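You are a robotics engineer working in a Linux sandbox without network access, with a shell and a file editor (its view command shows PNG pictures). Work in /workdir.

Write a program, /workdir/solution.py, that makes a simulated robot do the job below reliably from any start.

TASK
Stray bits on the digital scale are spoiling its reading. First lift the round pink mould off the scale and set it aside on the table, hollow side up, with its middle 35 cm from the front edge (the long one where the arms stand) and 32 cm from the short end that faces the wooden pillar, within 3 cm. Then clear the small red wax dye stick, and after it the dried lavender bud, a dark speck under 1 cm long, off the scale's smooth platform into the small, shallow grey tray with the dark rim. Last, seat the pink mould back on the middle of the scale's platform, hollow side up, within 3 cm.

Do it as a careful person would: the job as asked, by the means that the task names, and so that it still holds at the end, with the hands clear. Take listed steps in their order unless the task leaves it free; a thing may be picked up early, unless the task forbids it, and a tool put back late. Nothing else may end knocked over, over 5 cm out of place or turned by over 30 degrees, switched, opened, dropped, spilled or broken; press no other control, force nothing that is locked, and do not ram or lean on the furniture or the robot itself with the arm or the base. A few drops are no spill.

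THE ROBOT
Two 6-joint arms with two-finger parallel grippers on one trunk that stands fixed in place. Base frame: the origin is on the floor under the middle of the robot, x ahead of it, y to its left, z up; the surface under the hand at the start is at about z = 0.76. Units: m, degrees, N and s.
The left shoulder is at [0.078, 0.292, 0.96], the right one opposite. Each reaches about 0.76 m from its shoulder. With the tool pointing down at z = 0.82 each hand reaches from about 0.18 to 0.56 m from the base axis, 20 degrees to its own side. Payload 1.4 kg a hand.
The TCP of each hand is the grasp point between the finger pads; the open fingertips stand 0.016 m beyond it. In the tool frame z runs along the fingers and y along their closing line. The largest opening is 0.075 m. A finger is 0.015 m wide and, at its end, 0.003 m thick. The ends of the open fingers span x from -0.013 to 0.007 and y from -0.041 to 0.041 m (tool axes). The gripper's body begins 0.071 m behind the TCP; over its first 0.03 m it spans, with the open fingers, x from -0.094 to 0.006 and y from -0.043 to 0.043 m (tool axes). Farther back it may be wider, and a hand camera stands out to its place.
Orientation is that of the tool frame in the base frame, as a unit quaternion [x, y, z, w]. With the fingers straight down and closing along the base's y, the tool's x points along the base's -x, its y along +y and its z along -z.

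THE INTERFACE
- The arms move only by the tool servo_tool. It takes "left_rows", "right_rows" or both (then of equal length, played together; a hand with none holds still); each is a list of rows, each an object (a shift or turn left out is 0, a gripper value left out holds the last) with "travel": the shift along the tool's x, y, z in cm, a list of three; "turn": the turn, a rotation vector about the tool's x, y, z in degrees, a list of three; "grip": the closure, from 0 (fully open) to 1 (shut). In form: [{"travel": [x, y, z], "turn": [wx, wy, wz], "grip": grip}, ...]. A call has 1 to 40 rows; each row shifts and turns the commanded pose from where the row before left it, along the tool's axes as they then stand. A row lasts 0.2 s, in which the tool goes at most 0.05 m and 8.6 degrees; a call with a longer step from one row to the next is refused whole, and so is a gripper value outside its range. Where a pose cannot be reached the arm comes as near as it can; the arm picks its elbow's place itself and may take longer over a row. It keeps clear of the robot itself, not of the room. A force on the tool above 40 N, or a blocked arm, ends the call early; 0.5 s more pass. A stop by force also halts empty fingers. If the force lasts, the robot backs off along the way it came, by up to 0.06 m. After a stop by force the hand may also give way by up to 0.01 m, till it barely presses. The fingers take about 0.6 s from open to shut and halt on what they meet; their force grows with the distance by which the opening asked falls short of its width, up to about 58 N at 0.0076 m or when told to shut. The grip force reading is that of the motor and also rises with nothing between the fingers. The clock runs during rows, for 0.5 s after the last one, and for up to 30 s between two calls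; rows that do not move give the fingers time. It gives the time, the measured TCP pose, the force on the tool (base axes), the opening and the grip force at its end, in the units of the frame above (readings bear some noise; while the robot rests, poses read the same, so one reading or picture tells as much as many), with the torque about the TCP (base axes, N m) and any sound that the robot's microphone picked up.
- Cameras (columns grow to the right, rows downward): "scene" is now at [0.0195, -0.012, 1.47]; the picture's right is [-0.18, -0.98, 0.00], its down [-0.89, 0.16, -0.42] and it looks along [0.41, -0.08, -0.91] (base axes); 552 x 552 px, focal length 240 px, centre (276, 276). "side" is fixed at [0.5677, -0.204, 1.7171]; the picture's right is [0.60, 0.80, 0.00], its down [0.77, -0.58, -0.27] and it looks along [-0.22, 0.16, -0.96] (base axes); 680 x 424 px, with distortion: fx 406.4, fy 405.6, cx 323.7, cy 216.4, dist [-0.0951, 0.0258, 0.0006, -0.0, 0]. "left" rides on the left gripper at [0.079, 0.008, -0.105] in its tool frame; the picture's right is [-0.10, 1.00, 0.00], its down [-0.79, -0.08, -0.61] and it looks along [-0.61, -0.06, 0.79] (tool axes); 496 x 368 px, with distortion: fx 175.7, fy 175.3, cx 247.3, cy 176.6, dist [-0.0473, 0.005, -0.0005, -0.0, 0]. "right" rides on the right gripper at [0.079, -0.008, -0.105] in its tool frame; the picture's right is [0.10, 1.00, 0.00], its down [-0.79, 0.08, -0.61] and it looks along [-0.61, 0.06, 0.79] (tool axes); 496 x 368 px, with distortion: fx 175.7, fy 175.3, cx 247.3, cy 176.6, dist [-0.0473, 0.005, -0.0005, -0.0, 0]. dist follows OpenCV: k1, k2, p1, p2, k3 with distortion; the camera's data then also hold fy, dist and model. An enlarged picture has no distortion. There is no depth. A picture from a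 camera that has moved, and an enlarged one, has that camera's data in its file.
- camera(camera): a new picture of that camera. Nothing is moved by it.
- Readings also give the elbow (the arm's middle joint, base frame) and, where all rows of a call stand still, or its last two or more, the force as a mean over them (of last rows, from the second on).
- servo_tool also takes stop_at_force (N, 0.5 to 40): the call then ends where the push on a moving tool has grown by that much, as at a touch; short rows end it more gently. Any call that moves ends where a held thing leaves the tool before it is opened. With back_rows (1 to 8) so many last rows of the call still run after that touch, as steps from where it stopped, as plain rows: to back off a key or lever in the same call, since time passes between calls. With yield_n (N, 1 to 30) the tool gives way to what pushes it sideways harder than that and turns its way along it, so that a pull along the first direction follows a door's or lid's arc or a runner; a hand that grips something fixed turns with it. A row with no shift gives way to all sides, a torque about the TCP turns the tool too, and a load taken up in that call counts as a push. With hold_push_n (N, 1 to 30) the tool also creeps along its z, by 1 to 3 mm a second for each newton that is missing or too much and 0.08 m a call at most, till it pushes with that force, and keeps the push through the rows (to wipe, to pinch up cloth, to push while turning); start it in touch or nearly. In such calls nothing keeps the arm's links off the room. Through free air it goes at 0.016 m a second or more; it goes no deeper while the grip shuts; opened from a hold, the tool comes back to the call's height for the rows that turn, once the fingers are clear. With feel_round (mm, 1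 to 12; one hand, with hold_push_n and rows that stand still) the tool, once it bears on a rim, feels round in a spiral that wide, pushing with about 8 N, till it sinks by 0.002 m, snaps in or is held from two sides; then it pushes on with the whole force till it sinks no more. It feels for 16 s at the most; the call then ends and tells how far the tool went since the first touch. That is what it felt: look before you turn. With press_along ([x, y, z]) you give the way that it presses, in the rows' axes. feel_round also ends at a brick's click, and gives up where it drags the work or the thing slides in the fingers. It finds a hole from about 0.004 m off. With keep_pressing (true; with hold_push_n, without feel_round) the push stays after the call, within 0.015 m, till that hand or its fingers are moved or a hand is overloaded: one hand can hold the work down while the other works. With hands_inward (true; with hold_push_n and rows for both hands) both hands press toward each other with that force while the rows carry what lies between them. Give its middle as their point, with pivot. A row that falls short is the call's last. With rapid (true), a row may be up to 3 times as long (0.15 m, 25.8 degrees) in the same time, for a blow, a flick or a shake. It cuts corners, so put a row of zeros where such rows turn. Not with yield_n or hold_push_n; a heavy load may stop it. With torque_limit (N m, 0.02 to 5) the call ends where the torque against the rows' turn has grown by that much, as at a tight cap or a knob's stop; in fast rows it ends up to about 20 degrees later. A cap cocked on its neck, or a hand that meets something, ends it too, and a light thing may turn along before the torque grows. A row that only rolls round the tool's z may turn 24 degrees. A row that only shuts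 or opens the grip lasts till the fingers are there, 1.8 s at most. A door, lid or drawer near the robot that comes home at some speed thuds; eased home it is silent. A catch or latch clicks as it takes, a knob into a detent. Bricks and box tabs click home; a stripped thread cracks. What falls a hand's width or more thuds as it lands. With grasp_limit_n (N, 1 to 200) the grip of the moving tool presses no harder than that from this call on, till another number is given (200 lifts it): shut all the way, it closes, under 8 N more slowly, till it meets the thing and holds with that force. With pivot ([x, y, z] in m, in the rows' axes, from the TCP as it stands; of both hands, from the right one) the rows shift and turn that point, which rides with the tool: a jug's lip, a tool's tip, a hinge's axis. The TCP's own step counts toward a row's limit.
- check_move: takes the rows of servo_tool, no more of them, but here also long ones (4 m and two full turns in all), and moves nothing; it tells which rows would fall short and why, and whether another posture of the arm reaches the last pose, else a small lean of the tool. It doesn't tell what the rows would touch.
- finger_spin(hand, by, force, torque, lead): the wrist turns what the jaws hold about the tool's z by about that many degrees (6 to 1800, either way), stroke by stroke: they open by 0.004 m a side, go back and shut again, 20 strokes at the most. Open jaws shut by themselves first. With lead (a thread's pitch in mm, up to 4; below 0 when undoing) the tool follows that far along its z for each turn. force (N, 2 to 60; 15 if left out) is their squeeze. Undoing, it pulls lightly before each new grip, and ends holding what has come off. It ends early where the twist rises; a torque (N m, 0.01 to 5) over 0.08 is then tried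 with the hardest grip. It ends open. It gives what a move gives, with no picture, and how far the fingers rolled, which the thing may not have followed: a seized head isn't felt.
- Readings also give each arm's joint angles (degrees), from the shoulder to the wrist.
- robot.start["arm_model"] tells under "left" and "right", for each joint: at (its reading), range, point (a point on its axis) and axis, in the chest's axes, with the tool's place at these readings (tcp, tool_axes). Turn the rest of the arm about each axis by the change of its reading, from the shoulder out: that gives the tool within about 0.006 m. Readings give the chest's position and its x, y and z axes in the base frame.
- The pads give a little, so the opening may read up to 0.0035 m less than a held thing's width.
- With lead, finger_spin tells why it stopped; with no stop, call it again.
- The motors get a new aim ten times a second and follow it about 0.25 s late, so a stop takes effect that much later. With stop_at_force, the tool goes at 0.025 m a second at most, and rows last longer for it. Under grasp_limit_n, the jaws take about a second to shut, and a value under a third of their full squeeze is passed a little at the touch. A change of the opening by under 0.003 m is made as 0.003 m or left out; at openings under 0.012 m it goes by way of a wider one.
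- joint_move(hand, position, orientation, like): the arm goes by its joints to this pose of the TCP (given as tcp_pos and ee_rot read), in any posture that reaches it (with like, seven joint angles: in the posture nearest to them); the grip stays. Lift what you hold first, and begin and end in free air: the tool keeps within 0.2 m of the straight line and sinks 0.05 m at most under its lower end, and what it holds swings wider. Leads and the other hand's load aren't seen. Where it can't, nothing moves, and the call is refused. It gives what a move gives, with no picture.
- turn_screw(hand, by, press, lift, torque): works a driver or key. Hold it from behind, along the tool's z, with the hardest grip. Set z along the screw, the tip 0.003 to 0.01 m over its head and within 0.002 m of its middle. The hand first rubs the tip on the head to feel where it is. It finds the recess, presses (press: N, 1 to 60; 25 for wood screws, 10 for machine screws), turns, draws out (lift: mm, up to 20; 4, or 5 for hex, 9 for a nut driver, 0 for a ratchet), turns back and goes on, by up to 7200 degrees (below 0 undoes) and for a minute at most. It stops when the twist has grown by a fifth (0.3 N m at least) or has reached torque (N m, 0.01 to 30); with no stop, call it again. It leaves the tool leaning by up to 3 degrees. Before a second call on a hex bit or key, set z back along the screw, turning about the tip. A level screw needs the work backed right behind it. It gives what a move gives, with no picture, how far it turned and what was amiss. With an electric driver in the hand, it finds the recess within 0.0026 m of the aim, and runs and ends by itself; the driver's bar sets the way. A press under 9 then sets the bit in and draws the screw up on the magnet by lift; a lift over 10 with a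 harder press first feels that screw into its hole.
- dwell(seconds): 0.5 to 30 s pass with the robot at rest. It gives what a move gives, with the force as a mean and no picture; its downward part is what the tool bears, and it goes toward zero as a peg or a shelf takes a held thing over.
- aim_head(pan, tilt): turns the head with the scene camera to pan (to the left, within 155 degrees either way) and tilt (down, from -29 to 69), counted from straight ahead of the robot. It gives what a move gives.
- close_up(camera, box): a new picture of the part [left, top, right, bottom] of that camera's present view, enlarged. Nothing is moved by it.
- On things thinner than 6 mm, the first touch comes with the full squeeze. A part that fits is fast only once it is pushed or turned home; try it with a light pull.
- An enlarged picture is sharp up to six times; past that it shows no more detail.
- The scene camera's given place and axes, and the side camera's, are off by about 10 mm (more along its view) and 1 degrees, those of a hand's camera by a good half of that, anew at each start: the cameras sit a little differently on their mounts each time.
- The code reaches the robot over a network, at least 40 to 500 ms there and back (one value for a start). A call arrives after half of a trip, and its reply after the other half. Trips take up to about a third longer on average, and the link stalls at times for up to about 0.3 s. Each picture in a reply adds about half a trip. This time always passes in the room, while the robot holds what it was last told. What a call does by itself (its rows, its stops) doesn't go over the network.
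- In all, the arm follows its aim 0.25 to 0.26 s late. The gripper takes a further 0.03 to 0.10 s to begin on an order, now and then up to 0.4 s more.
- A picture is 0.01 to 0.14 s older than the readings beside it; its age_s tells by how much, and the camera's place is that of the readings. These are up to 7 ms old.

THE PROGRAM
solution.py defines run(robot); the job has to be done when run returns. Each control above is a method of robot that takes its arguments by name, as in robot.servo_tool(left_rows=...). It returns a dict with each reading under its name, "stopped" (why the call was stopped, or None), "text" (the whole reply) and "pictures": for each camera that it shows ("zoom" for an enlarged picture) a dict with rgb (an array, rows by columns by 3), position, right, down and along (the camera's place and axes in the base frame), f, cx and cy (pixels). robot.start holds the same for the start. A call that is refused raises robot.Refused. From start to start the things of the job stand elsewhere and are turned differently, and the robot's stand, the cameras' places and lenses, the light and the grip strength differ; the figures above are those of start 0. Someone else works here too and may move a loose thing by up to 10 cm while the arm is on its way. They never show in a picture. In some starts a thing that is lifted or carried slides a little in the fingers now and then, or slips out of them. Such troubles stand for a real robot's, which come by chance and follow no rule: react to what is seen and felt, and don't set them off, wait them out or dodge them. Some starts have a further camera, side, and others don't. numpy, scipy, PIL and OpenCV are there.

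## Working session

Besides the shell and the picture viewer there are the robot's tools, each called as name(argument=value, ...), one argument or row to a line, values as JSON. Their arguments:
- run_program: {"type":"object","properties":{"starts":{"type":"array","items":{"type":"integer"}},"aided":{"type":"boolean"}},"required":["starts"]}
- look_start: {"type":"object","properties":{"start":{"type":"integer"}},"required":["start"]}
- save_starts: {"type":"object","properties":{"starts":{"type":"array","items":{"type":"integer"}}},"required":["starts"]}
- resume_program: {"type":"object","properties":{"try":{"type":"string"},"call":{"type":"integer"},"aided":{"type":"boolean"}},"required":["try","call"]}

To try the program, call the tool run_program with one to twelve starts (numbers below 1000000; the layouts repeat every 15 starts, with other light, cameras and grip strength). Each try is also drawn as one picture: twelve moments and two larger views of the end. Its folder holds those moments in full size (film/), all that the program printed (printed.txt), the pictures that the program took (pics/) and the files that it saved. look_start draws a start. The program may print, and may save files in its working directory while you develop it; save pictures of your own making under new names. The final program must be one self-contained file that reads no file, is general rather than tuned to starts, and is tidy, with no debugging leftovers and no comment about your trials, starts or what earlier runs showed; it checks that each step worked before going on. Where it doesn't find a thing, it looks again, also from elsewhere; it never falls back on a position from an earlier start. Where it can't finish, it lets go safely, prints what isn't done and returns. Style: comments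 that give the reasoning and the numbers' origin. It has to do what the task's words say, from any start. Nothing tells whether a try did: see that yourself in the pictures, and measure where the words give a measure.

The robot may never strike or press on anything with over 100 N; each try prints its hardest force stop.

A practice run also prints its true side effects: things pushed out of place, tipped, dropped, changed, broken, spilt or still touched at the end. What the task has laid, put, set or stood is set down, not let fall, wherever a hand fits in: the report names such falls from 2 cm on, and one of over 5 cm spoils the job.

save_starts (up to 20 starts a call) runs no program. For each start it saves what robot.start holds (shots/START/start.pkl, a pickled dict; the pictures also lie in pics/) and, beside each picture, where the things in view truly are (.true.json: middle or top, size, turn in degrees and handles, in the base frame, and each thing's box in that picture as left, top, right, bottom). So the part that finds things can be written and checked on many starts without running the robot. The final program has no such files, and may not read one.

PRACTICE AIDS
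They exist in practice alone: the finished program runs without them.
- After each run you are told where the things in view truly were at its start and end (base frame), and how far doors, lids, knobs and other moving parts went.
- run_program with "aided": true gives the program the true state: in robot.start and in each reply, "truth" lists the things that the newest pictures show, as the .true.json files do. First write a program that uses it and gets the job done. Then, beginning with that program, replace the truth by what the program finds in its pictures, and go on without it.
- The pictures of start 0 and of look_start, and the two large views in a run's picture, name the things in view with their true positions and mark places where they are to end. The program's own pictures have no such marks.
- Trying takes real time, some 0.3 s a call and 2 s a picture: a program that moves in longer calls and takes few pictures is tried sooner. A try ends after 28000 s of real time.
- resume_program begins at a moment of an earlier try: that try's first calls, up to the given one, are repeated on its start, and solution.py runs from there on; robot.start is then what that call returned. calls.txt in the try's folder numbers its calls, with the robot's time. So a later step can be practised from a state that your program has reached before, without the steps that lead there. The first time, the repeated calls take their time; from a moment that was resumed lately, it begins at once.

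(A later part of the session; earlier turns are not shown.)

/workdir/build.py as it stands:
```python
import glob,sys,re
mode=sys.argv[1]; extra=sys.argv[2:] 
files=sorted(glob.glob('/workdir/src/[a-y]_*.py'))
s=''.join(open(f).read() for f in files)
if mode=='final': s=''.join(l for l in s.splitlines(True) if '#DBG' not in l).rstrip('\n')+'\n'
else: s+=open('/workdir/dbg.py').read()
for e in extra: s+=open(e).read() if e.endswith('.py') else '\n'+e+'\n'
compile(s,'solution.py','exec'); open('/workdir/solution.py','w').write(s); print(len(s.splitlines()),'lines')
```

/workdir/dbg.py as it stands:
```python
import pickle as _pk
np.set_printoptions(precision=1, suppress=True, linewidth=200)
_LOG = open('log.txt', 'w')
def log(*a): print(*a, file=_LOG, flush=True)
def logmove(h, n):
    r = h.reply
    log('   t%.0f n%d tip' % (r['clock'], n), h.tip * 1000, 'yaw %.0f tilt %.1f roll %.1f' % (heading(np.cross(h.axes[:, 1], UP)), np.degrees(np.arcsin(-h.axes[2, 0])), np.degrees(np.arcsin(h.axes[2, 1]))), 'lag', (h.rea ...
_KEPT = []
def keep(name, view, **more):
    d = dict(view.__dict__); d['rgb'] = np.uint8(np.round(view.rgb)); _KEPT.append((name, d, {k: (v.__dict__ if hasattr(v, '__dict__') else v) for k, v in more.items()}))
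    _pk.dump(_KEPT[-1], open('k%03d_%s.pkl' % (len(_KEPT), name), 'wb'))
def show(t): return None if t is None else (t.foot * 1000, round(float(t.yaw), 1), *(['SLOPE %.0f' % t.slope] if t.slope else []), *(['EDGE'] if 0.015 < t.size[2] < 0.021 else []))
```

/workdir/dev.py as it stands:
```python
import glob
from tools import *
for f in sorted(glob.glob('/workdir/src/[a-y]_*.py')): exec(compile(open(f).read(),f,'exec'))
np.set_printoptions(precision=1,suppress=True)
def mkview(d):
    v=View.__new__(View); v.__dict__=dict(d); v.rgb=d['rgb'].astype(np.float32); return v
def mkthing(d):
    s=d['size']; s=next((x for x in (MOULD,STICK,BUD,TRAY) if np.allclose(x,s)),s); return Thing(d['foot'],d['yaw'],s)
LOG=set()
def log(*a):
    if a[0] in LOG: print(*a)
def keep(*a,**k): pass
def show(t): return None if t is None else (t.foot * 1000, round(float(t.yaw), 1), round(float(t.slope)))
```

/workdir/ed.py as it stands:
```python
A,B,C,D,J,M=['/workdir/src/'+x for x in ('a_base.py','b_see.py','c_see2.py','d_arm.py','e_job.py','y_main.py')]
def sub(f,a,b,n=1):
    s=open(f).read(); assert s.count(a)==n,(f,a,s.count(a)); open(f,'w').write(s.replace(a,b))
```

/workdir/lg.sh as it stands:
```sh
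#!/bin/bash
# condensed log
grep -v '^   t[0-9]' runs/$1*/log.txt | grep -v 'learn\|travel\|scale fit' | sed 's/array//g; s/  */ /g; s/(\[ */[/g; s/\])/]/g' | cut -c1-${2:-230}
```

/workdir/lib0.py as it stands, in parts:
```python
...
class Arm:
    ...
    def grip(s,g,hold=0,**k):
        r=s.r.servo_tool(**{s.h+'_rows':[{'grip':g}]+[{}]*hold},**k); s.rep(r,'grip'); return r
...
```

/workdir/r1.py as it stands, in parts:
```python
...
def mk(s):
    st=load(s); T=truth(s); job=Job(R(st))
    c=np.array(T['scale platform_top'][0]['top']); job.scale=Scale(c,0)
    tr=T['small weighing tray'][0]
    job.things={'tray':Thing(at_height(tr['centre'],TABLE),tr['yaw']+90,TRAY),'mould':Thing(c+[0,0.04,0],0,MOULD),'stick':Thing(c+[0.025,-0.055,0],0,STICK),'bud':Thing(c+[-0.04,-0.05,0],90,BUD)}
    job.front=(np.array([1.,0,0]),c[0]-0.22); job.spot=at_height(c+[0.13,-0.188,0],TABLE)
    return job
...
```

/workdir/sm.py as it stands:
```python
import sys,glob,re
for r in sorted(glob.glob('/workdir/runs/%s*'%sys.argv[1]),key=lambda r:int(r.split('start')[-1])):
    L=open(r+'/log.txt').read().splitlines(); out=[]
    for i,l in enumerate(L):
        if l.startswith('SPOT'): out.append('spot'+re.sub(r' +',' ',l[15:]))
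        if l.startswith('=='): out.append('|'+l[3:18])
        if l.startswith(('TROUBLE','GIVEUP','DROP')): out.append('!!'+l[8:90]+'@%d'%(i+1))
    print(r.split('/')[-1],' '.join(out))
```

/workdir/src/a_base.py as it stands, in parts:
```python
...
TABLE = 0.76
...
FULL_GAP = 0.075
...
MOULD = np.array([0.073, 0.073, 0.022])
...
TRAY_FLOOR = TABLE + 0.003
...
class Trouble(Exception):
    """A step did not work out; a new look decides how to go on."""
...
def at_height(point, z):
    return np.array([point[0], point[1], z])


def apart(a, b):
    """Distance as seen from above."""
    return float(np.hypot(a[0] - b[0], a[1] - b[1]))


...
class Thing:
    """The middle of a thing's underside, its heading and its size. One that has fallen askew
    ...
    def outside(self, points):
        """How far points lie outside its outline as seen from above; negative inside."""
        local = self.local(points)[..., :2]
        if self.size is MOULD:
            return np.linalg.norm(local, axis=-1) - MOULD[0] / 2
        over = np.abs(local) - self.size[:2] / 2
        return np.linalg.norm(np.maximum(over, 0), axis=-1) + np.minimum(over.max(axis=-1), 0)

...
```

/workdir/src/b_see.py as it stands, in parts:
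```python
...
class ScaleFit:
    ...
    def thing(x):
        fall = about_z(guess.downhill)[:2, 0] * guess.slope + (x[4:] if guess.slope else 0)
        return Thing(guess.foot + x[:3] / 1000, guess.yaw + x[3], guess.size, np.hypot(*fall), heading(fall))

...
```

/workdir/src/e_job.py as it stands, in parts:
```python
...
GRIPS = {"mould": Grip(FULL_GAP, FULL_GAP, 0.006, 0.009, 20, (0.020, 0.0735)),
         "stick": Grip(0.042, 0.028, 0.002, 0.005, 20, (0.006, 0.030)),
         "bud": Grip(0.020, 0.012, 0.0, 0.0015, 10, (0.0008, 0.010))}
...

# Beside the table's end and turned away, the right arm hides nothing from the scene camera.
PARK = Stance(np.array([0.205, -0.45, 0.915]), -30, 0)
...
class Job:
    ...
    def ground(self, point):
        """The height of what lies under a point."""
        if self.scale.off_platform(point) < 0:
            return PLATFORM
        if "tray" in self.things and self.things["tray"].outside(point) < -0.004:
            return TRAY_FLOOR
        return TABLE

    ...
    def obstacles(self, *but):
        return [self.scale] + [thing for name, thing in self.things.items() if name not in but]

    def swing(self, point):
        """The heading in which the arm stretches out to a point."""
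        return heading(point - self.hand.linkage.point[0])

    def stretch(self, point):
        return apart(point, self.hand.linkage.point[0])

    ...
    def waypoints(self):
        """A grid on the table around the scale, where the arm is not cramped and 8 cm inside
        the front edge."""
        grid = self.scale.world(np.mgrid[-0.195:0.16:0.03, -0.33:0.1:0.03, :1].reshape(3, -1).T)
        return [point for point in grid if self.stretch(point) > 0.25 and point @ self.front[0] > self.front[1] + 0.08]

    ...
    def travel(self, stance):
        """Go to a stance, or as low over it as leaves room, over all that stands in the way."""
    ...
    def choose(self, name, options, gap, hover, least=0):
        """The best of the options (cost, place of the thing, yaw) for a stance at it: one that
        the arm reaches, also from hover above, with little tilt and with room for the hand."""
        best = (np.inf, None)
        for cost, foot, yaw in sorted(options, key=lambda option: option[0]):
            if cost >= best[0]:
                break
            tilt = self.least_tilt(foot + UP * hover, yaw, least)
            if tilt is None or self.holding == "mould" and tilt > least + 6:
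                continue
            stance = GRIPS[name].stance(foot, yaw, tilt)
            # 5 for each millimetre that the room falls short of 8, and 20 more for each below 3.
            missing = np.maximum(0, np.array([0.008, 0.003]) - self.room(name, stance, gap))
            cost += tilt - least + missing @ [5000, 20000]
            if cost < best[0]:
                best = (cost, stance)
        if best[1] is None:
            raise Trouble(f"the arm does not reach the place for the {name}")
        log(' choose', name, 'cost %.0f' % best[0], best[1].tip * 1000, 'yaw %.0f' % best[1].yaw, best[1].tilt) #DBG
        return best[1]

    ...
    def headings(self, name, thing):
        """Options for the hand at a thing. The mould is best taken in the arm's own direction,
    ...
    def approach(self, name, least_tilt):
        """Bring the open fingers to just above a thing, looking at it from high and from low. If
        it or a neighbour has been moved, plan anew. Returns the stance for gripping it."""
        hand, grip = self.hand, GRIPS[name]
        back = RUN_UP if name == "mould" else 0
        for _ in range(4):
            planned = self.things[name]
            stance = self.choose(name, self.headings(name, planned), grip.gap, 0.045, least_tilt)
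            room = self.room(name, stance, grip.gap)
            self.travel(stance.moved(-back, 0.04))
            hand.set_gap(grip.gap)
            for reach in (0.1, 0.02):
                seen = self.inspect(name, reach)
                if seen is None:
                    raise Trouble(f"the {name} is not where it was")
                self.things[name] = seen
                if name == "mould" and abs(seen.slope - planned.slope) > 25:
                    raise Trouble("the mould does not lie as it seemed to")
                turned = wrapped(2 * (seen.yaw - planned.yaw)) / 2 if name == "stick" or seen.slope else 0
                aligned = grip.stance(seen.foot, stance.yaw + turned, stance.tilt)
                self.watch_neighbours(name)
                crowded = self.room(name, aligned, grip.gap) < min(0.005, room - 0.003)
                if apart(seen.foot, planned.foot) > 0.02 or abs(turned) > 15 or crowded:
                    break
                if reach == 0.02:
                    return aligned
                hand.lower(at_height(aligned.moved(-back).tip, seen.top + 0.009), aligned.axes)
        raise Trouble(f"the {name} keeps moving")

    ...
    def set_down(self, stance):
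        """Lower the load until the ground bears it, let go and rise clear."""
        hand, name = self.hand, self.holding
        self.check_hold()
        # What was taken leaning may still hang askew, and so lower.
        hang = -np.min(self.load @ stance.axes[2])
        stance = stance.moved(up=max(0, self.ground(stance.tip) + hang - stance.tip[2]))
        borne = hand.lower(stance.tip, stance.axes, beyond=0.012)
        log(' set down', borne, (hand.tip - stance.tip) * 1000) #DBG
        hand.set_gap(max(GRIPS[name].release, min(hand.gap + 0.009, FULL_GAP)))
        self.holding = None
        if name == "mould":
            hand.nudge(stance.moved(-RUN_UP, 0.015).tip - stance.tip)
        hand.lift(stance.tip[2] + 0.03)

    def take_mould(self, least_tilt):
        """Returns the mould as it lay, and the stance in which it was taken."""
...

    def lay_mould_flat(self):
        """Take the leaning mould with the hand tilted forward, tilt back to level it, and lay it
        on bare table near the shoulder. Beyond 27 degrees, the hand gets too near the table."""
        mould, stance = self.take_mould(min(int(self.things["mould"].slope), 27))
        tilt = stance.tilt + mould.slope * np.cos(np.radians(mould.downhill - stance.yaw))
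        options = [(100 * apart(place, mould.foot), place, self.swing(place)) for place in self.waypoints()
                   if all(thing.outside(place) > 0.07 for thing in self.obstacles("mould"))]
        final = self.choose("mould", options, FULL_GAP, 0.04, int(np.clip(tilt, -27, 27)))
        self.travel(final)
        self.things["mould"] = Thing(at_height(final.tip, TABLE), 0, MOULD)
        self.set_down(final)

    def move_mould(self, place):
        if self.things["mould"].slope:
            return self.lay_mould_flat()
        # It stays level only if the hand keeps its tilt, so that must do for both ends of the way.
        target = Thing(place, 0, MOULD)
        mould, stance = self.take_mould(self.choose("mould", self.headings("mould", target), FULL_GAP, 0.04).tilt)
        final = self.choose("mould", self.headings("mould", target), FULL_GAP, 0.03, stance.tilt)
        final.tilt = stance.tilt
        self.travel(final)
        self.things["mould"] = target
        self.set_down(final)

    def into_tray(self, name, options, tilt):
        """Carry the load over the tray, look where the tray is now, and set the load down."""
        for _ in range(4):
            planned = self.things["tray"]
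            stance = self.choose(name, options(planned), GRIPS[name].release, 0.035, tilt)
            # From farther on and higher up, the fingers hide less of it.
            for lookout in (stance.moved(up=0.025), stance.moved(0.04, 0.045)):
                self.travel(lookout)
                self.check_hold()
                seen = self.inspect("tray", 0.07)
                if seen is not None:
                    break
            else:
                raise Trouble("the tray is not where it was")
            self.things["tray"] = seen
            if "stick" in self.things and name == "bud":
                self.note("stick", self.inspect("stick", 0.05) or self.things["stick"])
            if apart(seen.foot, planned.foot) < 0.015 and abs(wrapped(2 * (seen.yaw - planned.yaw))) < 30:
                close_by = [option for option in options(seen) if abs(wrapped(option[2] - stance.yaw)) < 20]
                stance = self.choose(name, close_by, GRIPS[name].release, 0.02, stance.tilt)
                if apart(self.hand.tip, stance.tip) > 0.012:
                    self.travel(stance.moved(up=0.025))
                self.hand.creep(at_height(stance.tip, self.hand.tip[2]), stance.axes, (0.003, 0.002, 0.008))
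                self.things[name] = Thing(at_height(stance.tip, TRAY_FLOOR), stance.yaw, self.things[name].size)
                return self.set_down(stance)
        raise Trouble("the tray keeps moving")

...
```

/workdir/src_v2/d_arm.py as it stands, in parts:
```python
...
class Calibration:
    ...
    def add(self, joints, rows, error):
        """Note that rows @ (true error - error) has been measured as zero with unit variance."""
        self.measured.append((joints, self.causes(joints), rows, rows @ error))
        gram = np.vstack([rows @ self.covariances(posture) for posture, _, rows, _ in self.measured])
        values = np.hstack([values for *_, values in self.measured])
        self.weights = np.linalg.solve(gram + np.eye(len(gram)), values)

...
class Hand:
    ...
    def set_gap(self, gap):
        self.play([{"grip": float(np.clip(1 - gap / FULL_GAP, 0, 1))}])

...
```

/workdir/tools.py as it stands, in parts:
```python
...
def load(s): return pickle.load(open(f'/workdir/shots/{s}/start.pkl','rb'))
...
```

```bash
cd /workdir && python - <<'E'
from ed import *
sub(J,'''                if name == "mould" and abs(seen.slope - planned.slope) > 25:
                    raise Trouble("the mould does not lie as it seemed to")
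''','')
sub(J,'''                if apart(seen.foot, planned.foot) > 0.02 or abs(turned) > 15 or crowded:
''','''                if apart(seen.foot, planned.foot) > 0.02 or max(abs(turned), abs(seen.slope - planned.slope)) > 15 or crowded:
''')
sub(J,'''            stance = self.choose(name, self.headings(name, planned), grip.gap, 0.045, least_tilt)
''','''            tilt = max(least_tilt, min(int(planned.slope), MOST_TILT) if name == "mould" else 0)
            stance = self.choose(name, self.headings(name, planned), grip.gap, 0.045, tilt)
''')
sub(J,'''# Beside the table's end and turned''','''# A leaning mould is taken with the hand tilted forward and levelled by tilting it back. At this
# angle either way, the camera or the gripper's body is still 3 cm above the fingertips.
MOST_TILT = 27

# Beside the table's end and turned''')
s=open(J).read()
i=s.index('    def lay_mould_flat('); j=s.index('    def into_tray(')
s=s[:i]+'''    def move_mould(self, place):
        # It stays level only if the hand keeps its tilt, so that must do for both ends of the way.
        options = self.headings("mould", Thing(place, 0, MOULD))
        mould, stance = self.take_mould(self.choose("mould", options, FULL_GAP, 0.04).tilt)
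        tilt = stance.tilt
        if mould.slope:
            # The hand can tilt back only near the shoulder, so it is first laid flat there.
            tilt = int(np.clip(tilt + mould.slope * np.cos(np.radians(mould.downhill - stance.yaw)), -MOST_TILT, MOST_TILT))
            options = [(100 * apart(point, mould.foot), point, self.swing(point)) for point in self.waypoints()
                       if all(thing.outside(point) > 0.07 for thing in self.obstacles("mould"))]
        final = replace(self.choose("mould", options, FULL_GAP, 0.03, tilt), tilt=tilt)
        self.travel(final)
        self.set_down(final)

'''+s[j:]
open(J,'w').write(s)
sub(J,'''        hand.set_gap(max(GRIPS[name].release, min(hand.gap + 0.009, FULL_GAP)))
        self.holding = None
''','''        hand.set_gap(max(GRIPS[name].release, min(hand.gap + 0.009, FULL_GAP)))
        middle = hand.tip + hand.axes @ self.load.mean(axis=0)
        self.things[name] = Thing(at_height(middle, self.ground(middle)), stance.yaw, self.things[name].size)
        self.holding = None
''')
sub(J,'''                self.things[name] = Thing(at_height(stance.tip, TRAY_FLOOR), stance.yaw, self.things[name].size)
''','')
sub(J,'''            if tilt is None or self.holding == "mould" and tilt > least + 6:
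''','''            if tilt is None or self.holding == "mould" and tilt > least + 3:
''')
E
cat > r2.py <<'E'
from r1 import *
import dev
dev.LOG.add(' choose')
for s in range(15):
    job=mk(s); c=job.scale.middle; print(s,c*1000)
    for dy,slope in((0.02,88),(-0.02,50)):
        m=Thing(at_height(c+[-0.097,dy,0],TABLE),180,MOULD,slope,180); m.foot[2]+=m.overhang; job.things['mould']=m; job.holding=None
        try:
            st=job.choose('mould',job.headings('mould',m),FULL_GAP,0.045,27)
            job.holding='mould'
            tilt=int(np.clip(st.tilt-slope,-27,27))
            options = [(100 * apart(point, m.foot), point, job.swing(point)) for point in job.waypoints() if all(thing.outside(point) > 0.07 for thing in job.obstacles("mould"))]
            t=time.time(); f=job.choose('mould',options,FULL_GAP,0.03,tilt); print('     ',(f.tip-c)*1000,'%.0f %.1f'%(job.stretch(f.tip)*1000,time.time()-t))
        except Trouble as e: print(e)
E
python r2.py
```

```text
0 [400. 118. 801.]
 choose mould cost 0 [299.9 138.  791.3] yaw 360 27
 choose mould cost 25 [ 246.3 -127.8  766. ] yaw 43 -27
      [-153.7 -245.8  -35. ] 254 0.0
 choose mould cost 0 [299.9  98.  787.3] yaw 360 27
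 choose mould cost 21 [ 249.4 -124.9  766. ] yaw 43 -23
      [-150.6 -242.9  -35. ] 258 0.0
1 [350.  68. 801.]
 choose mould cost 0 [249.9  88.  791.3] yaw 360 27
 choose mould cost 30 [ 341.1 -199.1  766. ] yaw 20 -27
      [  -8.9 -267.1  -35. ] 299 0.2
 choose mould cost 0 [249.9  48.  787.3] yaw 360 27
 choose mould cost 26 [ 345.  -197.7  766. ] yaw 20 -23
      [  -5.  -265.7  -35. ] 303 0.0
2 [400. 118. 801.]
 choose mould cost 0 [299.9 138.  791.3] yaw 360 27
 choose mould cost 25 [ 246.3 -127.8  766. ] yaw 43 -27
      [-153.7 -245.8  -35. ] 254 0.1
 choose mould cost 0 [299.9  98.  787.3] yaw 360 27
 choose mould cost 21 [ 249.4 -124.9  766. ] yaw 43 -23
      [-150.6 -242.9  -35. ] 258 0.1
3 [350. 118. 801.]
 choose mould cost 0 [249.9 138.  791.3] yaw 360 27
 choose mould cost 28 [ 254.6 -155.6  766. ] yaw 37 -27
      [ -95.4 -273.6  -35. ] 242 0.1
 choose mould cost 0 [249.9  98.  787.3] yaw 360 27
 choose mould cost 24 [ 257.9 -153.1  766. ] yaw 37 -23
      [ -92.1 -271.1  -35. ] 246 0.1
4 [400.  18. 801.]
 choose mould cost 0 [299.9  38.  791.3] yaw 360 27
 choose mould cost 38 [ 359.7 -328.1  766. ] yaw -5 -27
      [ -40.3 -346.1  -35. ] 301 1.2
 choose mould cost 0 [299.9  -2.  787.3] yaw 360 27
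 choose mould cost 34 [ 363.9 -328.5  766. ] yaw -5 -23
      [ -36.1 -346.5  -35. ] 305 1.0
5 [400.  68. 801.]
 choose mould cost 0 [299.9  88.  791.3] yaw 360 27
 choose mould cost 191 [ 246.8 -118.2  766. ] yaw 44 -27
      [-153.2 -186.2  -35. ] 261 1.7
 choose mould cost 0 [299.9  48.  787.3] yaw 360 27
 choose mould cost 25 [ 249.8 -115.3  766. ] yaw 44 -23
      [-150.2 -183.3  -35. ] 265 0.0
6 [350. 118. 801.]
 choose mould cost 0 [249.9 138.  791.3] yaw 360 27
 choose mould cost 43 [ 200.3 -101.3  766. ] yaw 55 -27
      [-149.7 -219.3  -35. ] 243 0.5
 choose mould cost 0 [249.9  98.  787.3] yaw 360 27
 choose mould cost 28 [231.3 -96.7 766. ] yaw 50 -23
      [-118.7 -214.7  -35. ] 266 0.2
7 [400.  68. 801.]
 choose mould cost 0 [299.9  88.  791.3] yaw 360 27
 choose mould cost 25 [ 302.5 -172.3  766. ] yaw 28 -27
      [ -97.5 -240.3  -35. ] 274 0.1
 choose mould cost 0 [299.9  48.  787.3] yaw 360 27
 choose mould cost 21 [ 335.8 -169.6  766. ] yaw 25 -23
      [ -64.2 -237.6  -35. ] 305 0.0
8 [450.  18. 801.]
 choose mould cost 0 [349.9  38.  791.3] yaw 360 27
 choose mould cost 25 [ 320.7 -218.1  766. ] yaw 17 -27
      [-129.3 -236.1  -35. ] 273 0.1
 choose mould cost 0 [349.9  -2.  787.3] yaw 360 27
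 choose mould cost 21 [ 324.7 -216.9  766. ] yaw 17 -23
      [-125.3 -234.9  -35. ] 278 0.0
9 [450.  68. 801.]
 choose mould cost 0 [349.9  88.  791.3] yaw 360 27
 choose mould cost 25 [ 322.2 -171.7  766. ] yaw 26 -27
      [-127.8 -239.7  -35. ] 292 0.1
 choose mould cost 0 [349.9  48.  787.3] yaw 360 27
 choose mould cost 21 [ 325.9 -169.8  766. ] yaw 26 -23
      [-124.1 -237.8  -35. ] 296 0.0
10 [400.  68. 801.]
 choose mould cost 0 [299.9  88.  791.3] yaw 360 27
 choose mould cost 25 [ 302.5 -172.3  766. ] yaw 28 -27
      [ -97.5 -240.3  -35. ] 274 0.1
 choose mould cost 0 [299.9  48.  787.3] yaw 360 27
 choose mould cost 21 [ 335.8 -169.6  766. ] yaw 25 -23
      [ -64.2 -237.6  -35. ] 305 0.1
11 [400.  68. 801.]
 choose mould cost 0 [299.9  88.  791.3] yaw 360 27
 choose mould cost 31 [ 330.5 -227.1  766. ] yaw 15 -27
      [ -69.5 -295.1  -35. ] 280 0.5
 choose mould cost 0 [299.9  48.  787.3] yaw 360 27
 choose mould cost 25 [ 364.9 -197.3  766. ] yaw 19 -23
      [ -35.1 -265.3  -35. ] 322 0.0
12 [400.  18. 801.]
 choose mould cost 0 [299.9  38.  791.3] yaw 360 27
 choose mould cost 34 [ 299.6 -300.5  766. ] yaw -0 -27
      [-100.4 -318.5  -35. ] 240 0.5
 choose mould cost 0 [299.9  -2.  787.3] yaw 360 27
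 choose mould cost 25 [ 247.8 -163.   766. ] yaw 36 -23
      [-152.2 -181.   -35. ] 233 0.0
13 [400.  68. 801.]
 choose mould cost 0 [299.9  88.  791.3] yaw 360 27
 choose mould cost 25 [ 302.5 -172.3  766. ] yaw 28 -27
      [ -97.5 -240.3  -35. ] 274 0.1
 choose mould cost 0 [299.9  48.  787.3] yaw 360 27
 choose mould cost 21 [ 335.8 -169.6  766. ] yaw 25 -23
      [ -64.2 -237.6  -35. ] 305 0.1
14 [400.  68. 801.]
 choose mould cost 0 [299.9  88.  791.3] yaw 360 27
 choose mould cost 104 [ 245.4 -146.7  766. ] yaw 40 -27
      [-154.6 -214.7  -35. ] 241 1.1
 choose mould cost 0 [299.9  48.  787.3] yaw 360 27
 choose mould cost 25 [ 249.8 -115.3  766. ] yaw 44 -23
      [-150.2 -183.3  -35. ] 265 0.0
```

```bash
cd /workdir && python - <<'E'
from ed import *
sub(J,'''            options = [(100 * apart(point, mould.foot), point, self.swing(point)) for point in self.waypoints()
                       if all(thing.outside(point) > 0.07 for thing in self.obstacles("mould"))]
''','''            options = [(100 * apart(point, mould.foot) + abs(off) / 3, point, self.swing(point) + off)
                       for point in self.waypoints() for off in (0, -30, 30)
                       if all(thing.outside(point) > 0.07 for thing in self.obstacles("mould"))]
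''')
sub(J,'-0.33:0.1:0.03','-0.39:0.1:0.03')
s=open('r2.py').read()
s=s.replace("[(100 * apart(point, m.foot), point, job.swing(point)) for point in job.waypoints() if","[(100 * apart(point, m.foot)+abs(off)/3, point, job.swing(point)+off) for point in job.waypoints() for off in (0,-30,30) if").replace("((0.02,88),(-0.02,50))","((0.02,88),)")
open('r2.py','w').write(s)
E
python r2.py | grep -v 'yaw 360' | paste - - - ; python build.py dev drop.py "DROPS['mould']=[('edge',3,22),None,None,('edge',-2,18),None]"
```

```text
0 [400. 118. 801.]	 choose mould cost 25 [ 246.3 -127.8  766. ] yaw 43 -27	      [-153.7 -245.8  -35. ] 254 0.0
1 [350.  68. 801.]	 choose mould cost 30 [ 341.1 -199.1  766. ] yaw 20 -27	      [  -8.9 -267.1  -35. ] 299 0.2
2 [400. 118. 801.]	 choose mould cost 25 [ 246.3 -127.8  766. ] yaw 43 -27	      [-153.7 -245.8  -35. ] 254 0.1
3 [350. 118. 801.]	 choose mould cost 28 [ 254.6 -155.6  766. ] yaw 37 -27	      [ -95.4 -273.6  -35. ] 242 0.1
4 [400.  18. 801.]	 choose mould cost 38 [ 359.7 -328.1  766. ] yaw -5 -27	      [ -40.3 -346.1  -35. ] 301 1.2
5 [400.  68. 801.]	 choose mould cost 43 [ 299.9 -336.7  766. ] yaw -9 -27	      [-100.1 -404.7  -35. ] 243 3.3
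6 [350. 118. 801.]	 choose mould cost 32 [ 212.7 -105.8  766. ] yaw 85 -27	      [-137.3 -223.8  -35. ] 247 0.4
7 [400.  68. 801.]	 choose mould cost 25 [ 302.5 -172.3  766. ] yaw 28 -27	      [ -97.5 -240.3  -35. ] 274 0.1
8 [450.  18. 801.]	 choose mould cost 25 [ 320.7 -218.1  766. ] yaw 17 -27	      [-129.3 -236.1  -35. ] 273 0.1
9 [450.  68. 801.]	 choose mould cost 25 [ 322.2 -171.7  766. ] yaw 26 -27	      [-127.8 -239.7  -35. ] 292 0.1
10 [400.  68. 801.]	 choose mould cost 25 [ 302.5 -172.3  766. ] yaw 28 -27	      [ -97.5 -240.3  -35. ] 274 0.1
11 [400.  68. 801.]	 choose mould cost 31 [ 330.5 -227.1  766. ] yaw 15 -27	      [ -69.5 -295.1  -35. ] 280 0.5
12 [400.  18. 801.]	 choose mould cost 34 [ 299.6 -300.5  766. ] yaw -0 -27	      [-100.4 -318.5  -35. ] 240 0.5
13 [400.  68. 801.]	 choose mould cost 25 [ 302.5 -172.3  766. ] yaw 28 -27	      [ -97.5 -240.3  -35. ] 274 0.1
14 [400.  68. 801.]	 choose mould cost 40 [ 299.6 -309.5  766. ] yaw -2 -27	      [-100.4 -377.5  -35. ] 240 1.6
1717 lines
```

run_program(
  starts=[0,4,5,7],
  aided=true,
)

```text
start 0: the program ran to its end; ended at 882 s after 528 calls; force stops 0; side effects: none; picture: runs/016_start0/film.png
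truly, at the start (base frame, m): seven-petal silicone mould middle [0.4, 0.158, 0.812], turned -90.0 degrees; white desk top top [0.39, -0.2, 0.76], turned -90.0 degrees; wax dye stick middle [0.425, 0.063, 0.807], turned -90.0 degrees; small weighing tray top [0.415, -0.13, 0.763], turned -131.0 degrees; scale platform top [0.4, 0.118, 0.801], turned -90.0 degrees; digital scale middle [0.4, 0.102, 0.78], turned 0.0 degrees; tare button middle [0.35, 0.004, 0.783], slid to -0.0 (shut 0.0, open 0.002); scale power button middle [0.456, 0.005, 0.784], slid to -0.0 (shut 0.0, open 0.002); small weighing tray middle [0.415, -0.13, 0.766], turned -131.0 degrees; steel tray middle [0.625, 0.235, 0.769], turned -90.0 degrees; lockable drawer middle [0.344, -0.017, 0.64], slid to 0.0 (shut 0.0, open 0.33); large fresh five-petal wax flower middle [0.65, 0.285, 0.778], turned -90.0 degrees; five-petal silicone mould middle [0.65, 0.285, 0.777], turned -90.0 degrees; wax rose middle [0.55, 0.415, 0.775], turned -90.0 degrees; wax dye stick middle [0.693, 0.053, 0.77], turned -87.0 degrees; blue hand fan rotor middle [0.659, -0.165, 0.803], turned to 0.0 degrees (shut 0.0, open 360.0)
truly, at the end (base frame, m): seven-petal silicone mould middle [0.257, -0.115, 0.771], turned -7.0 degrees; white desk top top [0.39, -0.2, 0.76], turned -90.0 degrees; wax dye stick middle [0.414, -0.136, 0.77], turned -129.0 degrees; small weighing tray top [0.409, -0.136, 0.763], turned -133.0 degrees; dried lavender bud middle [0.417, -0.167, 0.765], turned 138.0 degrees; scale platform top [0.4, 0.118, 0.801], turned -90.0 degrees; small weighing tray middle [0.409, -0.136, 0.766], turned -133.0 degrees; tare button middle [0.35, 0.004, 0.783], slid to -0.0 (shut 0.0, open 0.002); wax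 rose middle [0.55, 0.415, 0.775], turned -90.0 degrees; scale power button middle [0.456, 0.006, 0.784], slid to -0.0 (shut 0.0, open 0.002); wax blossom middle [0.485, 0.661, 0.767], turned -95.0 degrees; digital scale middle [0.4, 0.103, 0.78], turned 0.0 degrees; wax pumpkin middle [0.482, 0.699, 0.771], turned -102.0 degrees; wax star middle [0.536, 0.656, 0.765], turned -93.0 degrees; wax daisy middle [0.486, 0.741, 0.765], turned -84.0 degrees; wax medallion middle [0.537, 0.71, 0.766], turned -99.0 degrees
truly, parts that move: tare button slides from 0 (shut) to 2 (open) mm: -0 at the start, -0 to -0 on the way, -0 at the end; scale power button slides from 0 (shut) to 2 (open) mm: -0 at the start, -0 to -0 on the way, -0 at the end; lockable drawer slides from 0 (shut) to 330 (open) mm: 0 at the start, 0 to 0 on the way, 0 at the end; blue hand fan rotor turns from 0 (shut) to 360 (open) degrees: 0 at the start, 0 to 0 on the way, 0 at the end; drawer lock turns from 0 (shut) to 90 (open) degrees: -0 at the start, -0 to -0 on the way, -0 at the end; black hand fan rotor turns from 0 (shut) to 360 (open) degrees: 0 at the start, 0 to 0 on the way, 0 at the end
Looking again, as dropped on purpose.
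Looking again, as the mould keeps moving.
Looking again, as the mould keeps moving.
Looking again, as the mould is not where it was.
Looking again, as dropped on purpose.
Looking again, as a finger has landed on something.
Looking again, as a finger has landed on something.
Looking again, as a finger has landed on something.
Looking again, as a finger has landed on something.
Looking again, as a finger has landed on something.
Looking again, as a finger has landed on something.
Giving up, as eight tries were not enough. Not done: seat the mould on the scale; see that stick and bud have stayed in the tray.

start 4: the program ran to its end; ended at 356 s after 275 calls; force stops 0; side effects: none; picture: runs/016_start4/film.png
truly, at the start (base frame, m): seven-petal silicone mould middle [0.4, 0.058, 0.812], turned -90.0 degrees; white desk top top [0.39, -0.3, 0.76], turned -90.0 degrees; wax dye stick middle [0.425, -0.037, 0.807], turned -90.0 degrees; small weighing tray top [0.299, -0.262, 0.763], turned 137.0 degrees; scale platform top [0.4, 0.018, 0.801], turned -90.0 degrees; digital scale middle [0.4, 0.002, 0.78], turned 0.0 degrees; small weighing tray middle [0.299, -0.262, 0.766], turned 137.0 degrees; tare button middle [0.35, -0.096, 0.783], slid to -0.0 (shut 0.0, open 0.002); scale power button middle [0.456, -0.095, 0.784], slid to -0.0 (shut 0.0, open 0.002); blue hand fan button middle [0.661, -0.313, 0.808], slid to -0.0 (shut 0.0, open 0.002); blue hand fan rotor middle [0.659, -0.265, 0.803], turned to 0.0 degrees (shut 0.0, open 360.0); blue hand fan middle [0.661, -0.304, 0.792], turned -87.0 degrees; small five-petal silicone mould middle [0.659, -0.408, 0.798], turned -90.0 degrees; stick box middle [0.659, -0.377, 0.775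], turned -90.0 degrees; black hand fan button middle [0.702, -0.303, 0.829], slid to -0.0 (shut 0.0, open 0.002); slotted basket middle [0.681, -0.338, 0.795], turned -90.0 degrees
truly, at the end (base frame, m): seven-petal silicone mould middle [0.404, 0.019, 0.812], turned -3.0 degrees; white desk top top [0.39, -0.3, 0.76], turned -90.0 degrees; wax dye stick middle [0.306, -0.265, 0.77], turned -42.0 degrees; small weighing tray top [0.299, -0.266, 0.763], turned 138.0 degrees; dried lavender bud middle [0.305, -0.237, 0.765], turned -132.0 degrees; scale platform top [0.4, 0.018, 0.801], turned -90.0 degrees; small weighing tray middle [0.299, -0.266, 0.766], turned 138.0 degrees; wax blossom middle [0.485, 0.561, 0.767], turned -95.0 degrees; wax pumpkin middle [0.482, 0.599, 0.771], turned -102.0 degrees; wax star middle [0.536, 0.556, 0.765], turned -93.0 degrees; wax daisy middle [0.486, 0.641, 0.765], turned -84.0 degrees; wax rose middle [0.55, 0.315, 0.775], turned -90.0 degrees; wax medallion middle [0.537, 0.61, 0.766], turned -99.0 degrees; wax leaf middle [0.486, 0.688, 0.765], turned -103.0 degrees; small wax daisy middle [0.529, 0.649, 0.765], turned -96.0 degrees; wax bear middle [0.588, 0.562, 0.77], turned -79.0 degrees
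truly, parts that move: tare button slides from 0 (shut) to 2 (open) mm: -0 at the start, -0 to -0 on the way, -0 at the end; scale power button slides from 0 (shut) to 2 (open) mm: -0 at the start, -0 to -0 on the way, -0 at the end; blue hand fan button slides from 0 (shut) to 2 (open) mm: -0 at the start, -0 to -0 on the way, -0 at the end; blue hand fan rotor turns from 0 (shut) to 360 (open) degrees: 0 at the start, 0 to 0 on the way, 0 at the end; black hand fan button slides from 0 (shut) to 2 (open) mm: -0 at the start, -0 to -0 on the way, -0 at the end; lockable drawer slides from 0 (shut) to 330 (open) mm: 0 at the start, 0 to 0 on the way, 0 at the end; black hand fan rotor turns from 0 (shut) to 360 (open) degrees: 0 at the start, 0 to 0 on the way, 0 at the end
Looking again, as dropped on purpose.
Looking again, as dropped on purpose.
All is done.

start 5: the program ran to its end; ended at 61 s after 48 calls; force stops 0; side effects: mould pink tipped; picture: runs/016_start5/film.png
truly, at the start (base frame, m): seven-petal silicone mould middle [0.4, 0.108, 0.812], turned -90.0 degrees; white desk top top [0.39, -0.25, 0.76], turned -90.0 degrees; wax dye stick middle [0.425, 0.013, 0.807], turned -90.0 degrees; small weighing tray top [0.309, -0.225, 0.763], turned 80.0 degrees; scale platform top [0.4, 0.068, 0.801], turned -90.0 degrees; digital scale middle [0.4, 0.052, 0.78], turned 0.0 degrees; tare button middle [0.35, -0.046, 0.783], slid to -0.0 (shut 0.0, open 0.002); small weighing tray middle [0.309, -0.225, 0.766], turned 80.0 degrees; scale power button middle [0.456, -0.045, 0.784], slid to -0.0 (shut 0.0, open 0.002); lockable drawer middle [0.344, -0.067, 0.64], slid to 0.0 (shut 0.0, open 0.33); steel tray middle [0.625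, 0.185, 0.769], turned -90.0 degrees; wax rose middle [0.55, 0.365, 0.775], turned -90.0 degrees; large fresh five-petal wax flower middle [0.65, 0.235, 0.778], turned -90.0 degrees; five-petal silicone mould middle [0.65, 0.235, 0.777], turned -90.0 degrees; blue hand fan rotor middle [0.659, -0.215, 0.803], turned to 0.0 degrees (shut 0.0, open 360.0); blue hand fan middle [0.661, -0.254, 0.792], turned -87.0 degrees
truly, at the end (base frame, m): seven-petal silicone mould middle [0.251, 0.101, 0.771], turned -70.0 degrees; white desk top top [0.39, -0.25, 0.76], turned -90.0 degrees; wax dye stick middle [0.425, 0.013, 0.807], turned -90.0 degrees; small weighing tray top [0.309, -0.225, 0.763], turned 80.0 degrees; dried lavender bud middle [0.36, 0.018, 0.802], turned -90.0 degrees; scale platform top [0.4, 0.068, 0.801], turned -90.0 degrees; small weighing tray middle [0.309, -0.225, 0.766], turned 80.0 degrees; wax blossom middle [0.485, 0.611, 0.767], turned -95.0 degrees; wax rose middle [0.55, 0.365, 0.775], turned -90.0 degrees; wax pumpkin middle [0.482, 0.649, 0.771], turned -102.0 degrees; wax star middle [0.536, 0.606, 0.765], turned -93.0 degrees; wax daisy middle [0.486, 0.691, 0.765], turned -84.0 degrees; wax medallion middle [0.537, 0.66, 0.766], turned -99.0 degrees; wax bear middle [0.588, 0.612, 0.77], turned -79.0 degrees; small wax daisy middle [0.529, 0.699, 0.765], turned -96.0 degrees; wax leaf middle [0.486, 0.738, 0.765], turned -103.0 degrees
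truly, parts that move: tare button slides from 0 (shut) to 2 (open) mm: -0 at the start, -0 to -0 on the way, -0 at the end; scale power button slides from 0 (shut) to 2 (open) mm: -0 at the start, -0 to -0 on the way, -0 at the end; lockable drawer slides from 0 (shut) to 330 (open) mm: 0 at the start, 0 to 0 on the way, 0 at the end; blue hand fan rotor turns from 0 (shut) to 360 (open) degrees: 0 at the start, 0 to 0 on the way, 0 at the end
Looking again, as dropped on purpose.
Giving up, as the mould lies hollow side down. Not done: set the mould aside; clear the stick into the tray; clear the bud into the tray; seat the mould on the scale; see that stick and bud have stayed in the tray.

start 7: the program ran to its end; ended at 547 s after 340 calls; force stops 0; side effects: none; picture: runs/016_start7/film.png
truly, at the start (base frame, m): seven-petal silicone mould middle [0.4, 0.108, 0.812], turned -90.0 degrees; white desk top top [0.39, -0.25, 0.76], turned -90.0 degrees; wax dye stick middle [0.425, 0.013, 0.807], turned -90.0 degrees; small weighing tray top [0.453, -0.275, 0.763], turned 78.0 degrees; scale platform top [0.4, 0.068, 0.801], turned -90.0 degrees; digital scale middle [0.4, 0.053, 0.78], turned 0.0 degrees; tare button middle [0.35, -0.046, 0.783], slid to -0.0 (shut 0.0, open 0.002); scale power button middle [0.456, -0.045, 0.784], slid to -0.0 (shut 0.0, open 0.002); small weighing tray middle [0.453, -0.275, 0.766], turned 78.0 degrees; blue hand fan rotor middle [0.659, -0.215, 0.803], turned to 0.0 degrees (shut 0.0, open 360.0); steel tray middle [0.625, 0.185, 0.769], turned -90.0 degrees; blue hand fan middle [0.661, -0.254, 0.792], turned -87.0 degrees; small five-petal silicone mould middle [0.66, -0.358, 0.798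], turned -90.0 degrees; stick box middle [0.66, -0.327, 0.775], turned -90.0 degrees; black hand fan rotor middle [0.712, -0.209, 0.844], turned to 0.0 degrees (shut 0.0, open 360.0); black hand fan middle [0.701, -0.258, 0.831], turned -103.0 degrees
truly, at the end (base frame, m): seven-petal silicone mould middle [0.4, 0.067, 0.812], turned 124.0 degrees; white desk top top [0.39, -0.25, 0.76], turned -90.0 degrees; wax dye stick middle [0.459, -0.27, 0.77], turned -103.0 degrees; small weighing tray top [0.45, -0.275, 0.763], turned 77.0 degrees; dried lavender bud middle [0.416, -0.283, 0.765], turned 79.0 degrees; scale platform top [0.401, 0.068, 0.801], turned -90.0 degrees; wax blossom middle [0.485, 0.611, 0.767], turned -95.0 degrees; wax rose middle [0.55, 0.365, 0.775], turned -90.0 degrees; wax pumpkin middle [0.482, 0.649, 0.771], turned -102.0 degrees; small weighing tray middle [0.45, -0.275, 0.766], turned 77.0 degrees; wax star middle [0.536, 0.606, 0.765], turned -93.0 degrees; wax daisy middle [0.486, 0.691, 0.765], turned -84.0 degrees; wax medallion middle [0.536, 0.66, 0.766], turned -99.0 degrees; wax bear middle [0.588, 0.612, 0.77], turned -79.0 degrees; small wax daisy middle [0.529, 0.699, 0.765], turned -96.0 degrees; wax leaf middle [0.486, 0.738, 0.765], turned -103.0 degrees
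truly, parts that move: tare button slides from 0 (shut) to 2 (open) mm: -0 at the start, -0 to -0 on the way, -0 at the end; scale power button slides from 0 (shut) to 2 (open) mm: -0 at the start, -0 to -0 on the way, -0 at the end; blue hand fan rotor turns from 0 (shut) to 360 (open) degrees: 0 at the start, 0 to 0 on the way, 0 at the end; black hand fan rotor turns from 0 (shut) to 360 (open) degrees: 0 at the start, 0 to 0 on the way, 0 at the end; lockable drawer slides from 0 (shut) to 330 (open) mm: 0 at the start, 0 to 0 on the way, 0 at the end; black hand fan button slides from 0 (shut) to 2 (open) mm: -0 at the start, -0 to -0 on the way, -0 at the end; blue hand fan button slides from 0 (shut) to 2 (open) mm: -0 at the start, -0 to -0 on the way, -0 at the end
Looking again, as dropped on purpose.
Looking again, as dropped on purpose.
All is done.
```

```bash
cd /workdir && python sm.py 016; grep -h "^DROP" runs/016*/log.txt; ./lg.sh 016_start0 150 | grep -v neighbour | sed 's/SURVEY.*mould/SURVEY mould/' | sed -n '14,75p'
```

```text
016_start0 spot [ 128. -190. -41.] |set the mould a !! mould at [-91.4  22.8  31.2] off 20@62 !!dropped on purpose@64 !!the mould keeps moving@109 !!the mould keeps moving@153 !!the mould is not where it was@247 |clear the stick |clear the bud i |seat the mould  !! mould at [-72.8  -7.9  31.4] off 1@428 !!dropped on purpose@430 !!a finger has landed on something@512 !!a finger has landed on something@539 !!a finger has landed on something@565 !!a finger has landed on something@591 !!a finger has landed on something@618 !!a finger has landed on something@645 !!ight tries were not enough@651
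016_start4 spot [ 130. -190. -41.] |set the mould a !! mould at [-95.1  22.9  31.3] off 23@58 !!dropped on purpose@60 |clear the stick |clear the bud i |seat the mould  !! mould at [-91.7  -9.9  31.3] off 20@292 !!dropped on purpose@294 |see that stick 
016_start5 spot [ 130. -188. -41.] |set the mould a !! mould at [-76.2  26.5  31.2] off 5@59 !!dropped on purpose@61 !!he mould lies hollow side down@67
016_start7 spot [ 132. -190. -41.] |set the mould a !! mould at [-95.4  23.6  31.2] off 24@57 !!dropped on purpose@59 |clear the stick |clear the bud i |seat the mould  !! mould at [-88.2 -28.1  31.3] off 16@314 !!dropped on purpose@316 |see that stick 
DROP     mould at [-91.4  22.8  31.2] off 20
DROP     mould at [-72.8  -7.9  31.4] off 1
DROP     mould at [-95.1  22.9  31.3] off 23
DROP     mould at [-91.7  -9.9  31.3] off 20
DROP     mould at [-76.2  26.5  31.2] off 5
DROP     mould at [-95.4  23.6  31.2] off 24
DROP     mould at [-88.2 -28.1  31.3] off 16
 choose mould cost 0 [537.5 -63.1 766. ] yaw 26 30
 route [-1.5 40.4] [-135.1 10.7] [-103.5 -259.1] [ 47.2 -378.2] [ 136.5 -257.7] [ 125.7 -191.1]
DROP mould at [-91.4 22.8 31.2] off 20
TROUBLE dropped on purpose
SURVEY mould': ([316.1, 147.9, 788.1], -177.1, 'SLOPE 87'), 'stick': ([438.8, 72.8, 801. ], 0.4), 'bud': ([
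 choose mould cost 18 [535.3 -64.2 766. ] yaw 26 18
 choose mould cost 0 [312.9 147.8 794.1] yaw 3 27
 inspect mould ([312.6, 147.5, 791.6], -177.5, 'SLOPE 89') was ([316.1, 147.9, 788.1], -177.1, 'SLOPE 87')
 inspect mould ([323.1, 148.1, 785.2], -176.9, 'SLOPE 67') was ([315.8, 148. , 788.5], -177.5, 'SLOPE 89')
 choose mould cost 16 [321. 148.1 790.3] yaw 3 27
 inspect mould ([315.1, 146.8, 791.2], -177.5, 'SLOPE 89') was ([324.1, 148.2, 784.3], -176.9, 'SLOPE 67')
 choose mould cost 0 [314.9 147. 794.5] yaw 3 27
 inspect mould ([312.4, 147.6, 792.1], -177.0, 'SLOPE 90') was ([318. , 147.1, 788.5], -177.5, 'SLOPE 89')
 inspect mould ([322.1, 148.1, 785. ], -176.2, 'SLOPE 66') was ([316.1, 148.1, 788.5], -177.0, 'SLOPE 90')
 choose mould cost 16 [319.9 148. 790.2] yaw 4 27
 inspect mould ([314.1, 146.6, 791.8], -177.3, 'SLOPE 90') was ([323.1, 148.2, 784.2], -176.2, 'SLOPE 66')
TROUBLE the mould keeps moving
SURVEY mould': ([316.1, 147.9, 788.1], -177.0, 'SLOPE 87'), 'stick': ([438.8, 72.8, 801. ], 0.4), 'bud': ([
 choose mould cost 18 [535.3 -64.2 766. ] yaw 26 18
 choose mould cost 0 [312.9 147.8 794.1] yaw 3 27
 inspect mould ([312.3, 147.8, 791.7], -176.9, 'SLOPE 90') was ([316.1, 147.9, 788.1], -177.0, 'SLOPE 87')
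 inspect mould ([323.1, 147.9, 784.6], -176.2, 'SLOPE 66') was ([315.7, 148.3, 788.6], -176.9, 'SLOPE 90')
 choose mould cost 17 [320.4 147.8 790.2] yaw 4 27
 inspect mould ([314.8, 146.7, 791.6], -177.6, 'SLOPE 89') was ([323.5, 148. , 784.2], -176.2, 'SLOPE 66')
 choose mould cost 0 [315. 147. 794.5] yaw 2 27
 inspect mould ([312.8, 147.9, 792.1], -176.7, 'SLOPE 90') was ([318.2, 147.1, 788.5], -177.6, 'SLOPE 89')
 inspect mould ([322.8, 148. , 784.7], -176.3, 'SLOPE 65') was ([316.5, 148.4, 788.6], -176.7, 'SLOPE 90')
 choose mould cost 17 [320.3 147.9 790.2] yaw 4 27
 inspect mould ([315. , 146.6, 791.3], -177.3, 'SLOPE 89') was ([323.4, 148.1, 784.2], -176.3, 'SLOPE 65')
TROUBLE the mould keeps moving
SURVEY mould': ([316.1, 147.9, 788.1], -177.0, 'SLOPE 87'), 'stick': ([438.8, 72.8, 801. ], 0.4), 'bud': ([
 choose mould cost 18 [535.3 -64.2 766. ] yaw 26 18
 choose mould cost 0 [312.9 147.7 794.1] yaw 3 27
 inspect mould ([313. , 147.6, 791.6], -177.2, 'SLOPE 89') was ([316.1, 147.9, 788.1], -177.0, 'SLOPE 87')
 inspect mould ([322.4, 147.6, 784.7], -176.0, 'SLOPE 66') was ([316.2, 148.1, 788.5], -177.2, 'SLOPE 89')
 choose mould cost 16 [319.9 147.4 790.2] yaw 4 27
 inspect mould ([315.2, 146.8, 791.3], -177.6, 'SLOPE 89') was ([323. , 147.7, 784.2], -176.0, 'SLOPE 66')
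 choose mould cost 0 [315.1 147.1 794.4] yaw 2 27
 inspect mould ([312.7, 147.8, 791.7], -177.3, 'SLOPE 89') was ([318.3, 147.2, 788.4], -177.6, 'SLOPE 89')
 inspect mould ([316.5, 148.3, 788.5], -177.5, 'SLOPE 87') was ([316. , 148.2, 788.5], -177.3, 'SLOPE 89')
 inspect mould ([324. , 148.7, 784.7], -176.8, 'SLOPE 66') was ([317.1, 148.4, 788.1], -177.5, 'SLOPE 87')
 choose mould cost 25 [ 259.3 -118.3 766. ] yaw 42 -27
 route [-90.3 20.4] [-135.1 10.7] [-152.5 -246.4]
 set down True [-3.4 -1.8 5.4]
SURVEY mould': ([270.4, -105.3, 760. ], 0.0), 'stick': ([438.9, 72.8, 801. ], 0.4), 'bud': ([372.1, 76.9, 8
 choose mould cost 18 [535.3 -64.2 766. ] yaw 26 18
 choose mould cost 0 [ 266.7 -108.7 766. ] yaw 43 18
 inspect mould ([269.4, -106.9, 751.9], 0.0) was ([270.4, -105.3, 760. ], 0.0)
 inspect mould ([267.5, -108.5, 752.9], 0.0) was ([264.6, -114.9, 760. ], 0.0)
 inspect mould None was ([268.9, -110.7, 760. ], 0.0)
TROUBLE the mould is not where it was
SURVEY mould': ([256.5, -8.3, 760. ], 0.0), 'stick': ([438.9, 72.9, 801. ], 0.4), 'bud': ([372.1, 76.9, 801
 choose mould cost 18 [535.3 -64.2 766. ] yaw 26 18
 choose mould cost 0 [253.6 -12.4 766. ] yaw 56 18
 inspect mould ([257. , -7.1, 759.9], 0.0) was ([256.5, -8.3, 760. ], 0.0)
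 inspect mould ([256.3, -8. , 759.8], 0.0) was ([256.9, -7.1, 760. ], 0.0)
 inspect mould ([256.4, -7.9, 759.4], 0.0) was ([256.2, -8.2, 760. ], 0.0)
 choose mould cost 0 [535.3 -64.2 766. ] yaw 26 18
 route [-158.9 -141.9] [ -73.3 -288.9] [ 47.2 -378.2] [ 136.5 -257.7] [ 123.5 -192.2]
 set down True [-1.5 -0.3 -1. ]
SURVEY mould': ([539.5, -63.4, 760. ], 0.0), 'stick': ([438.8, 72.8, 801. ], 0.4), 'bud': ([372.1, 76.9, 80
== clear the stick into the tray
```

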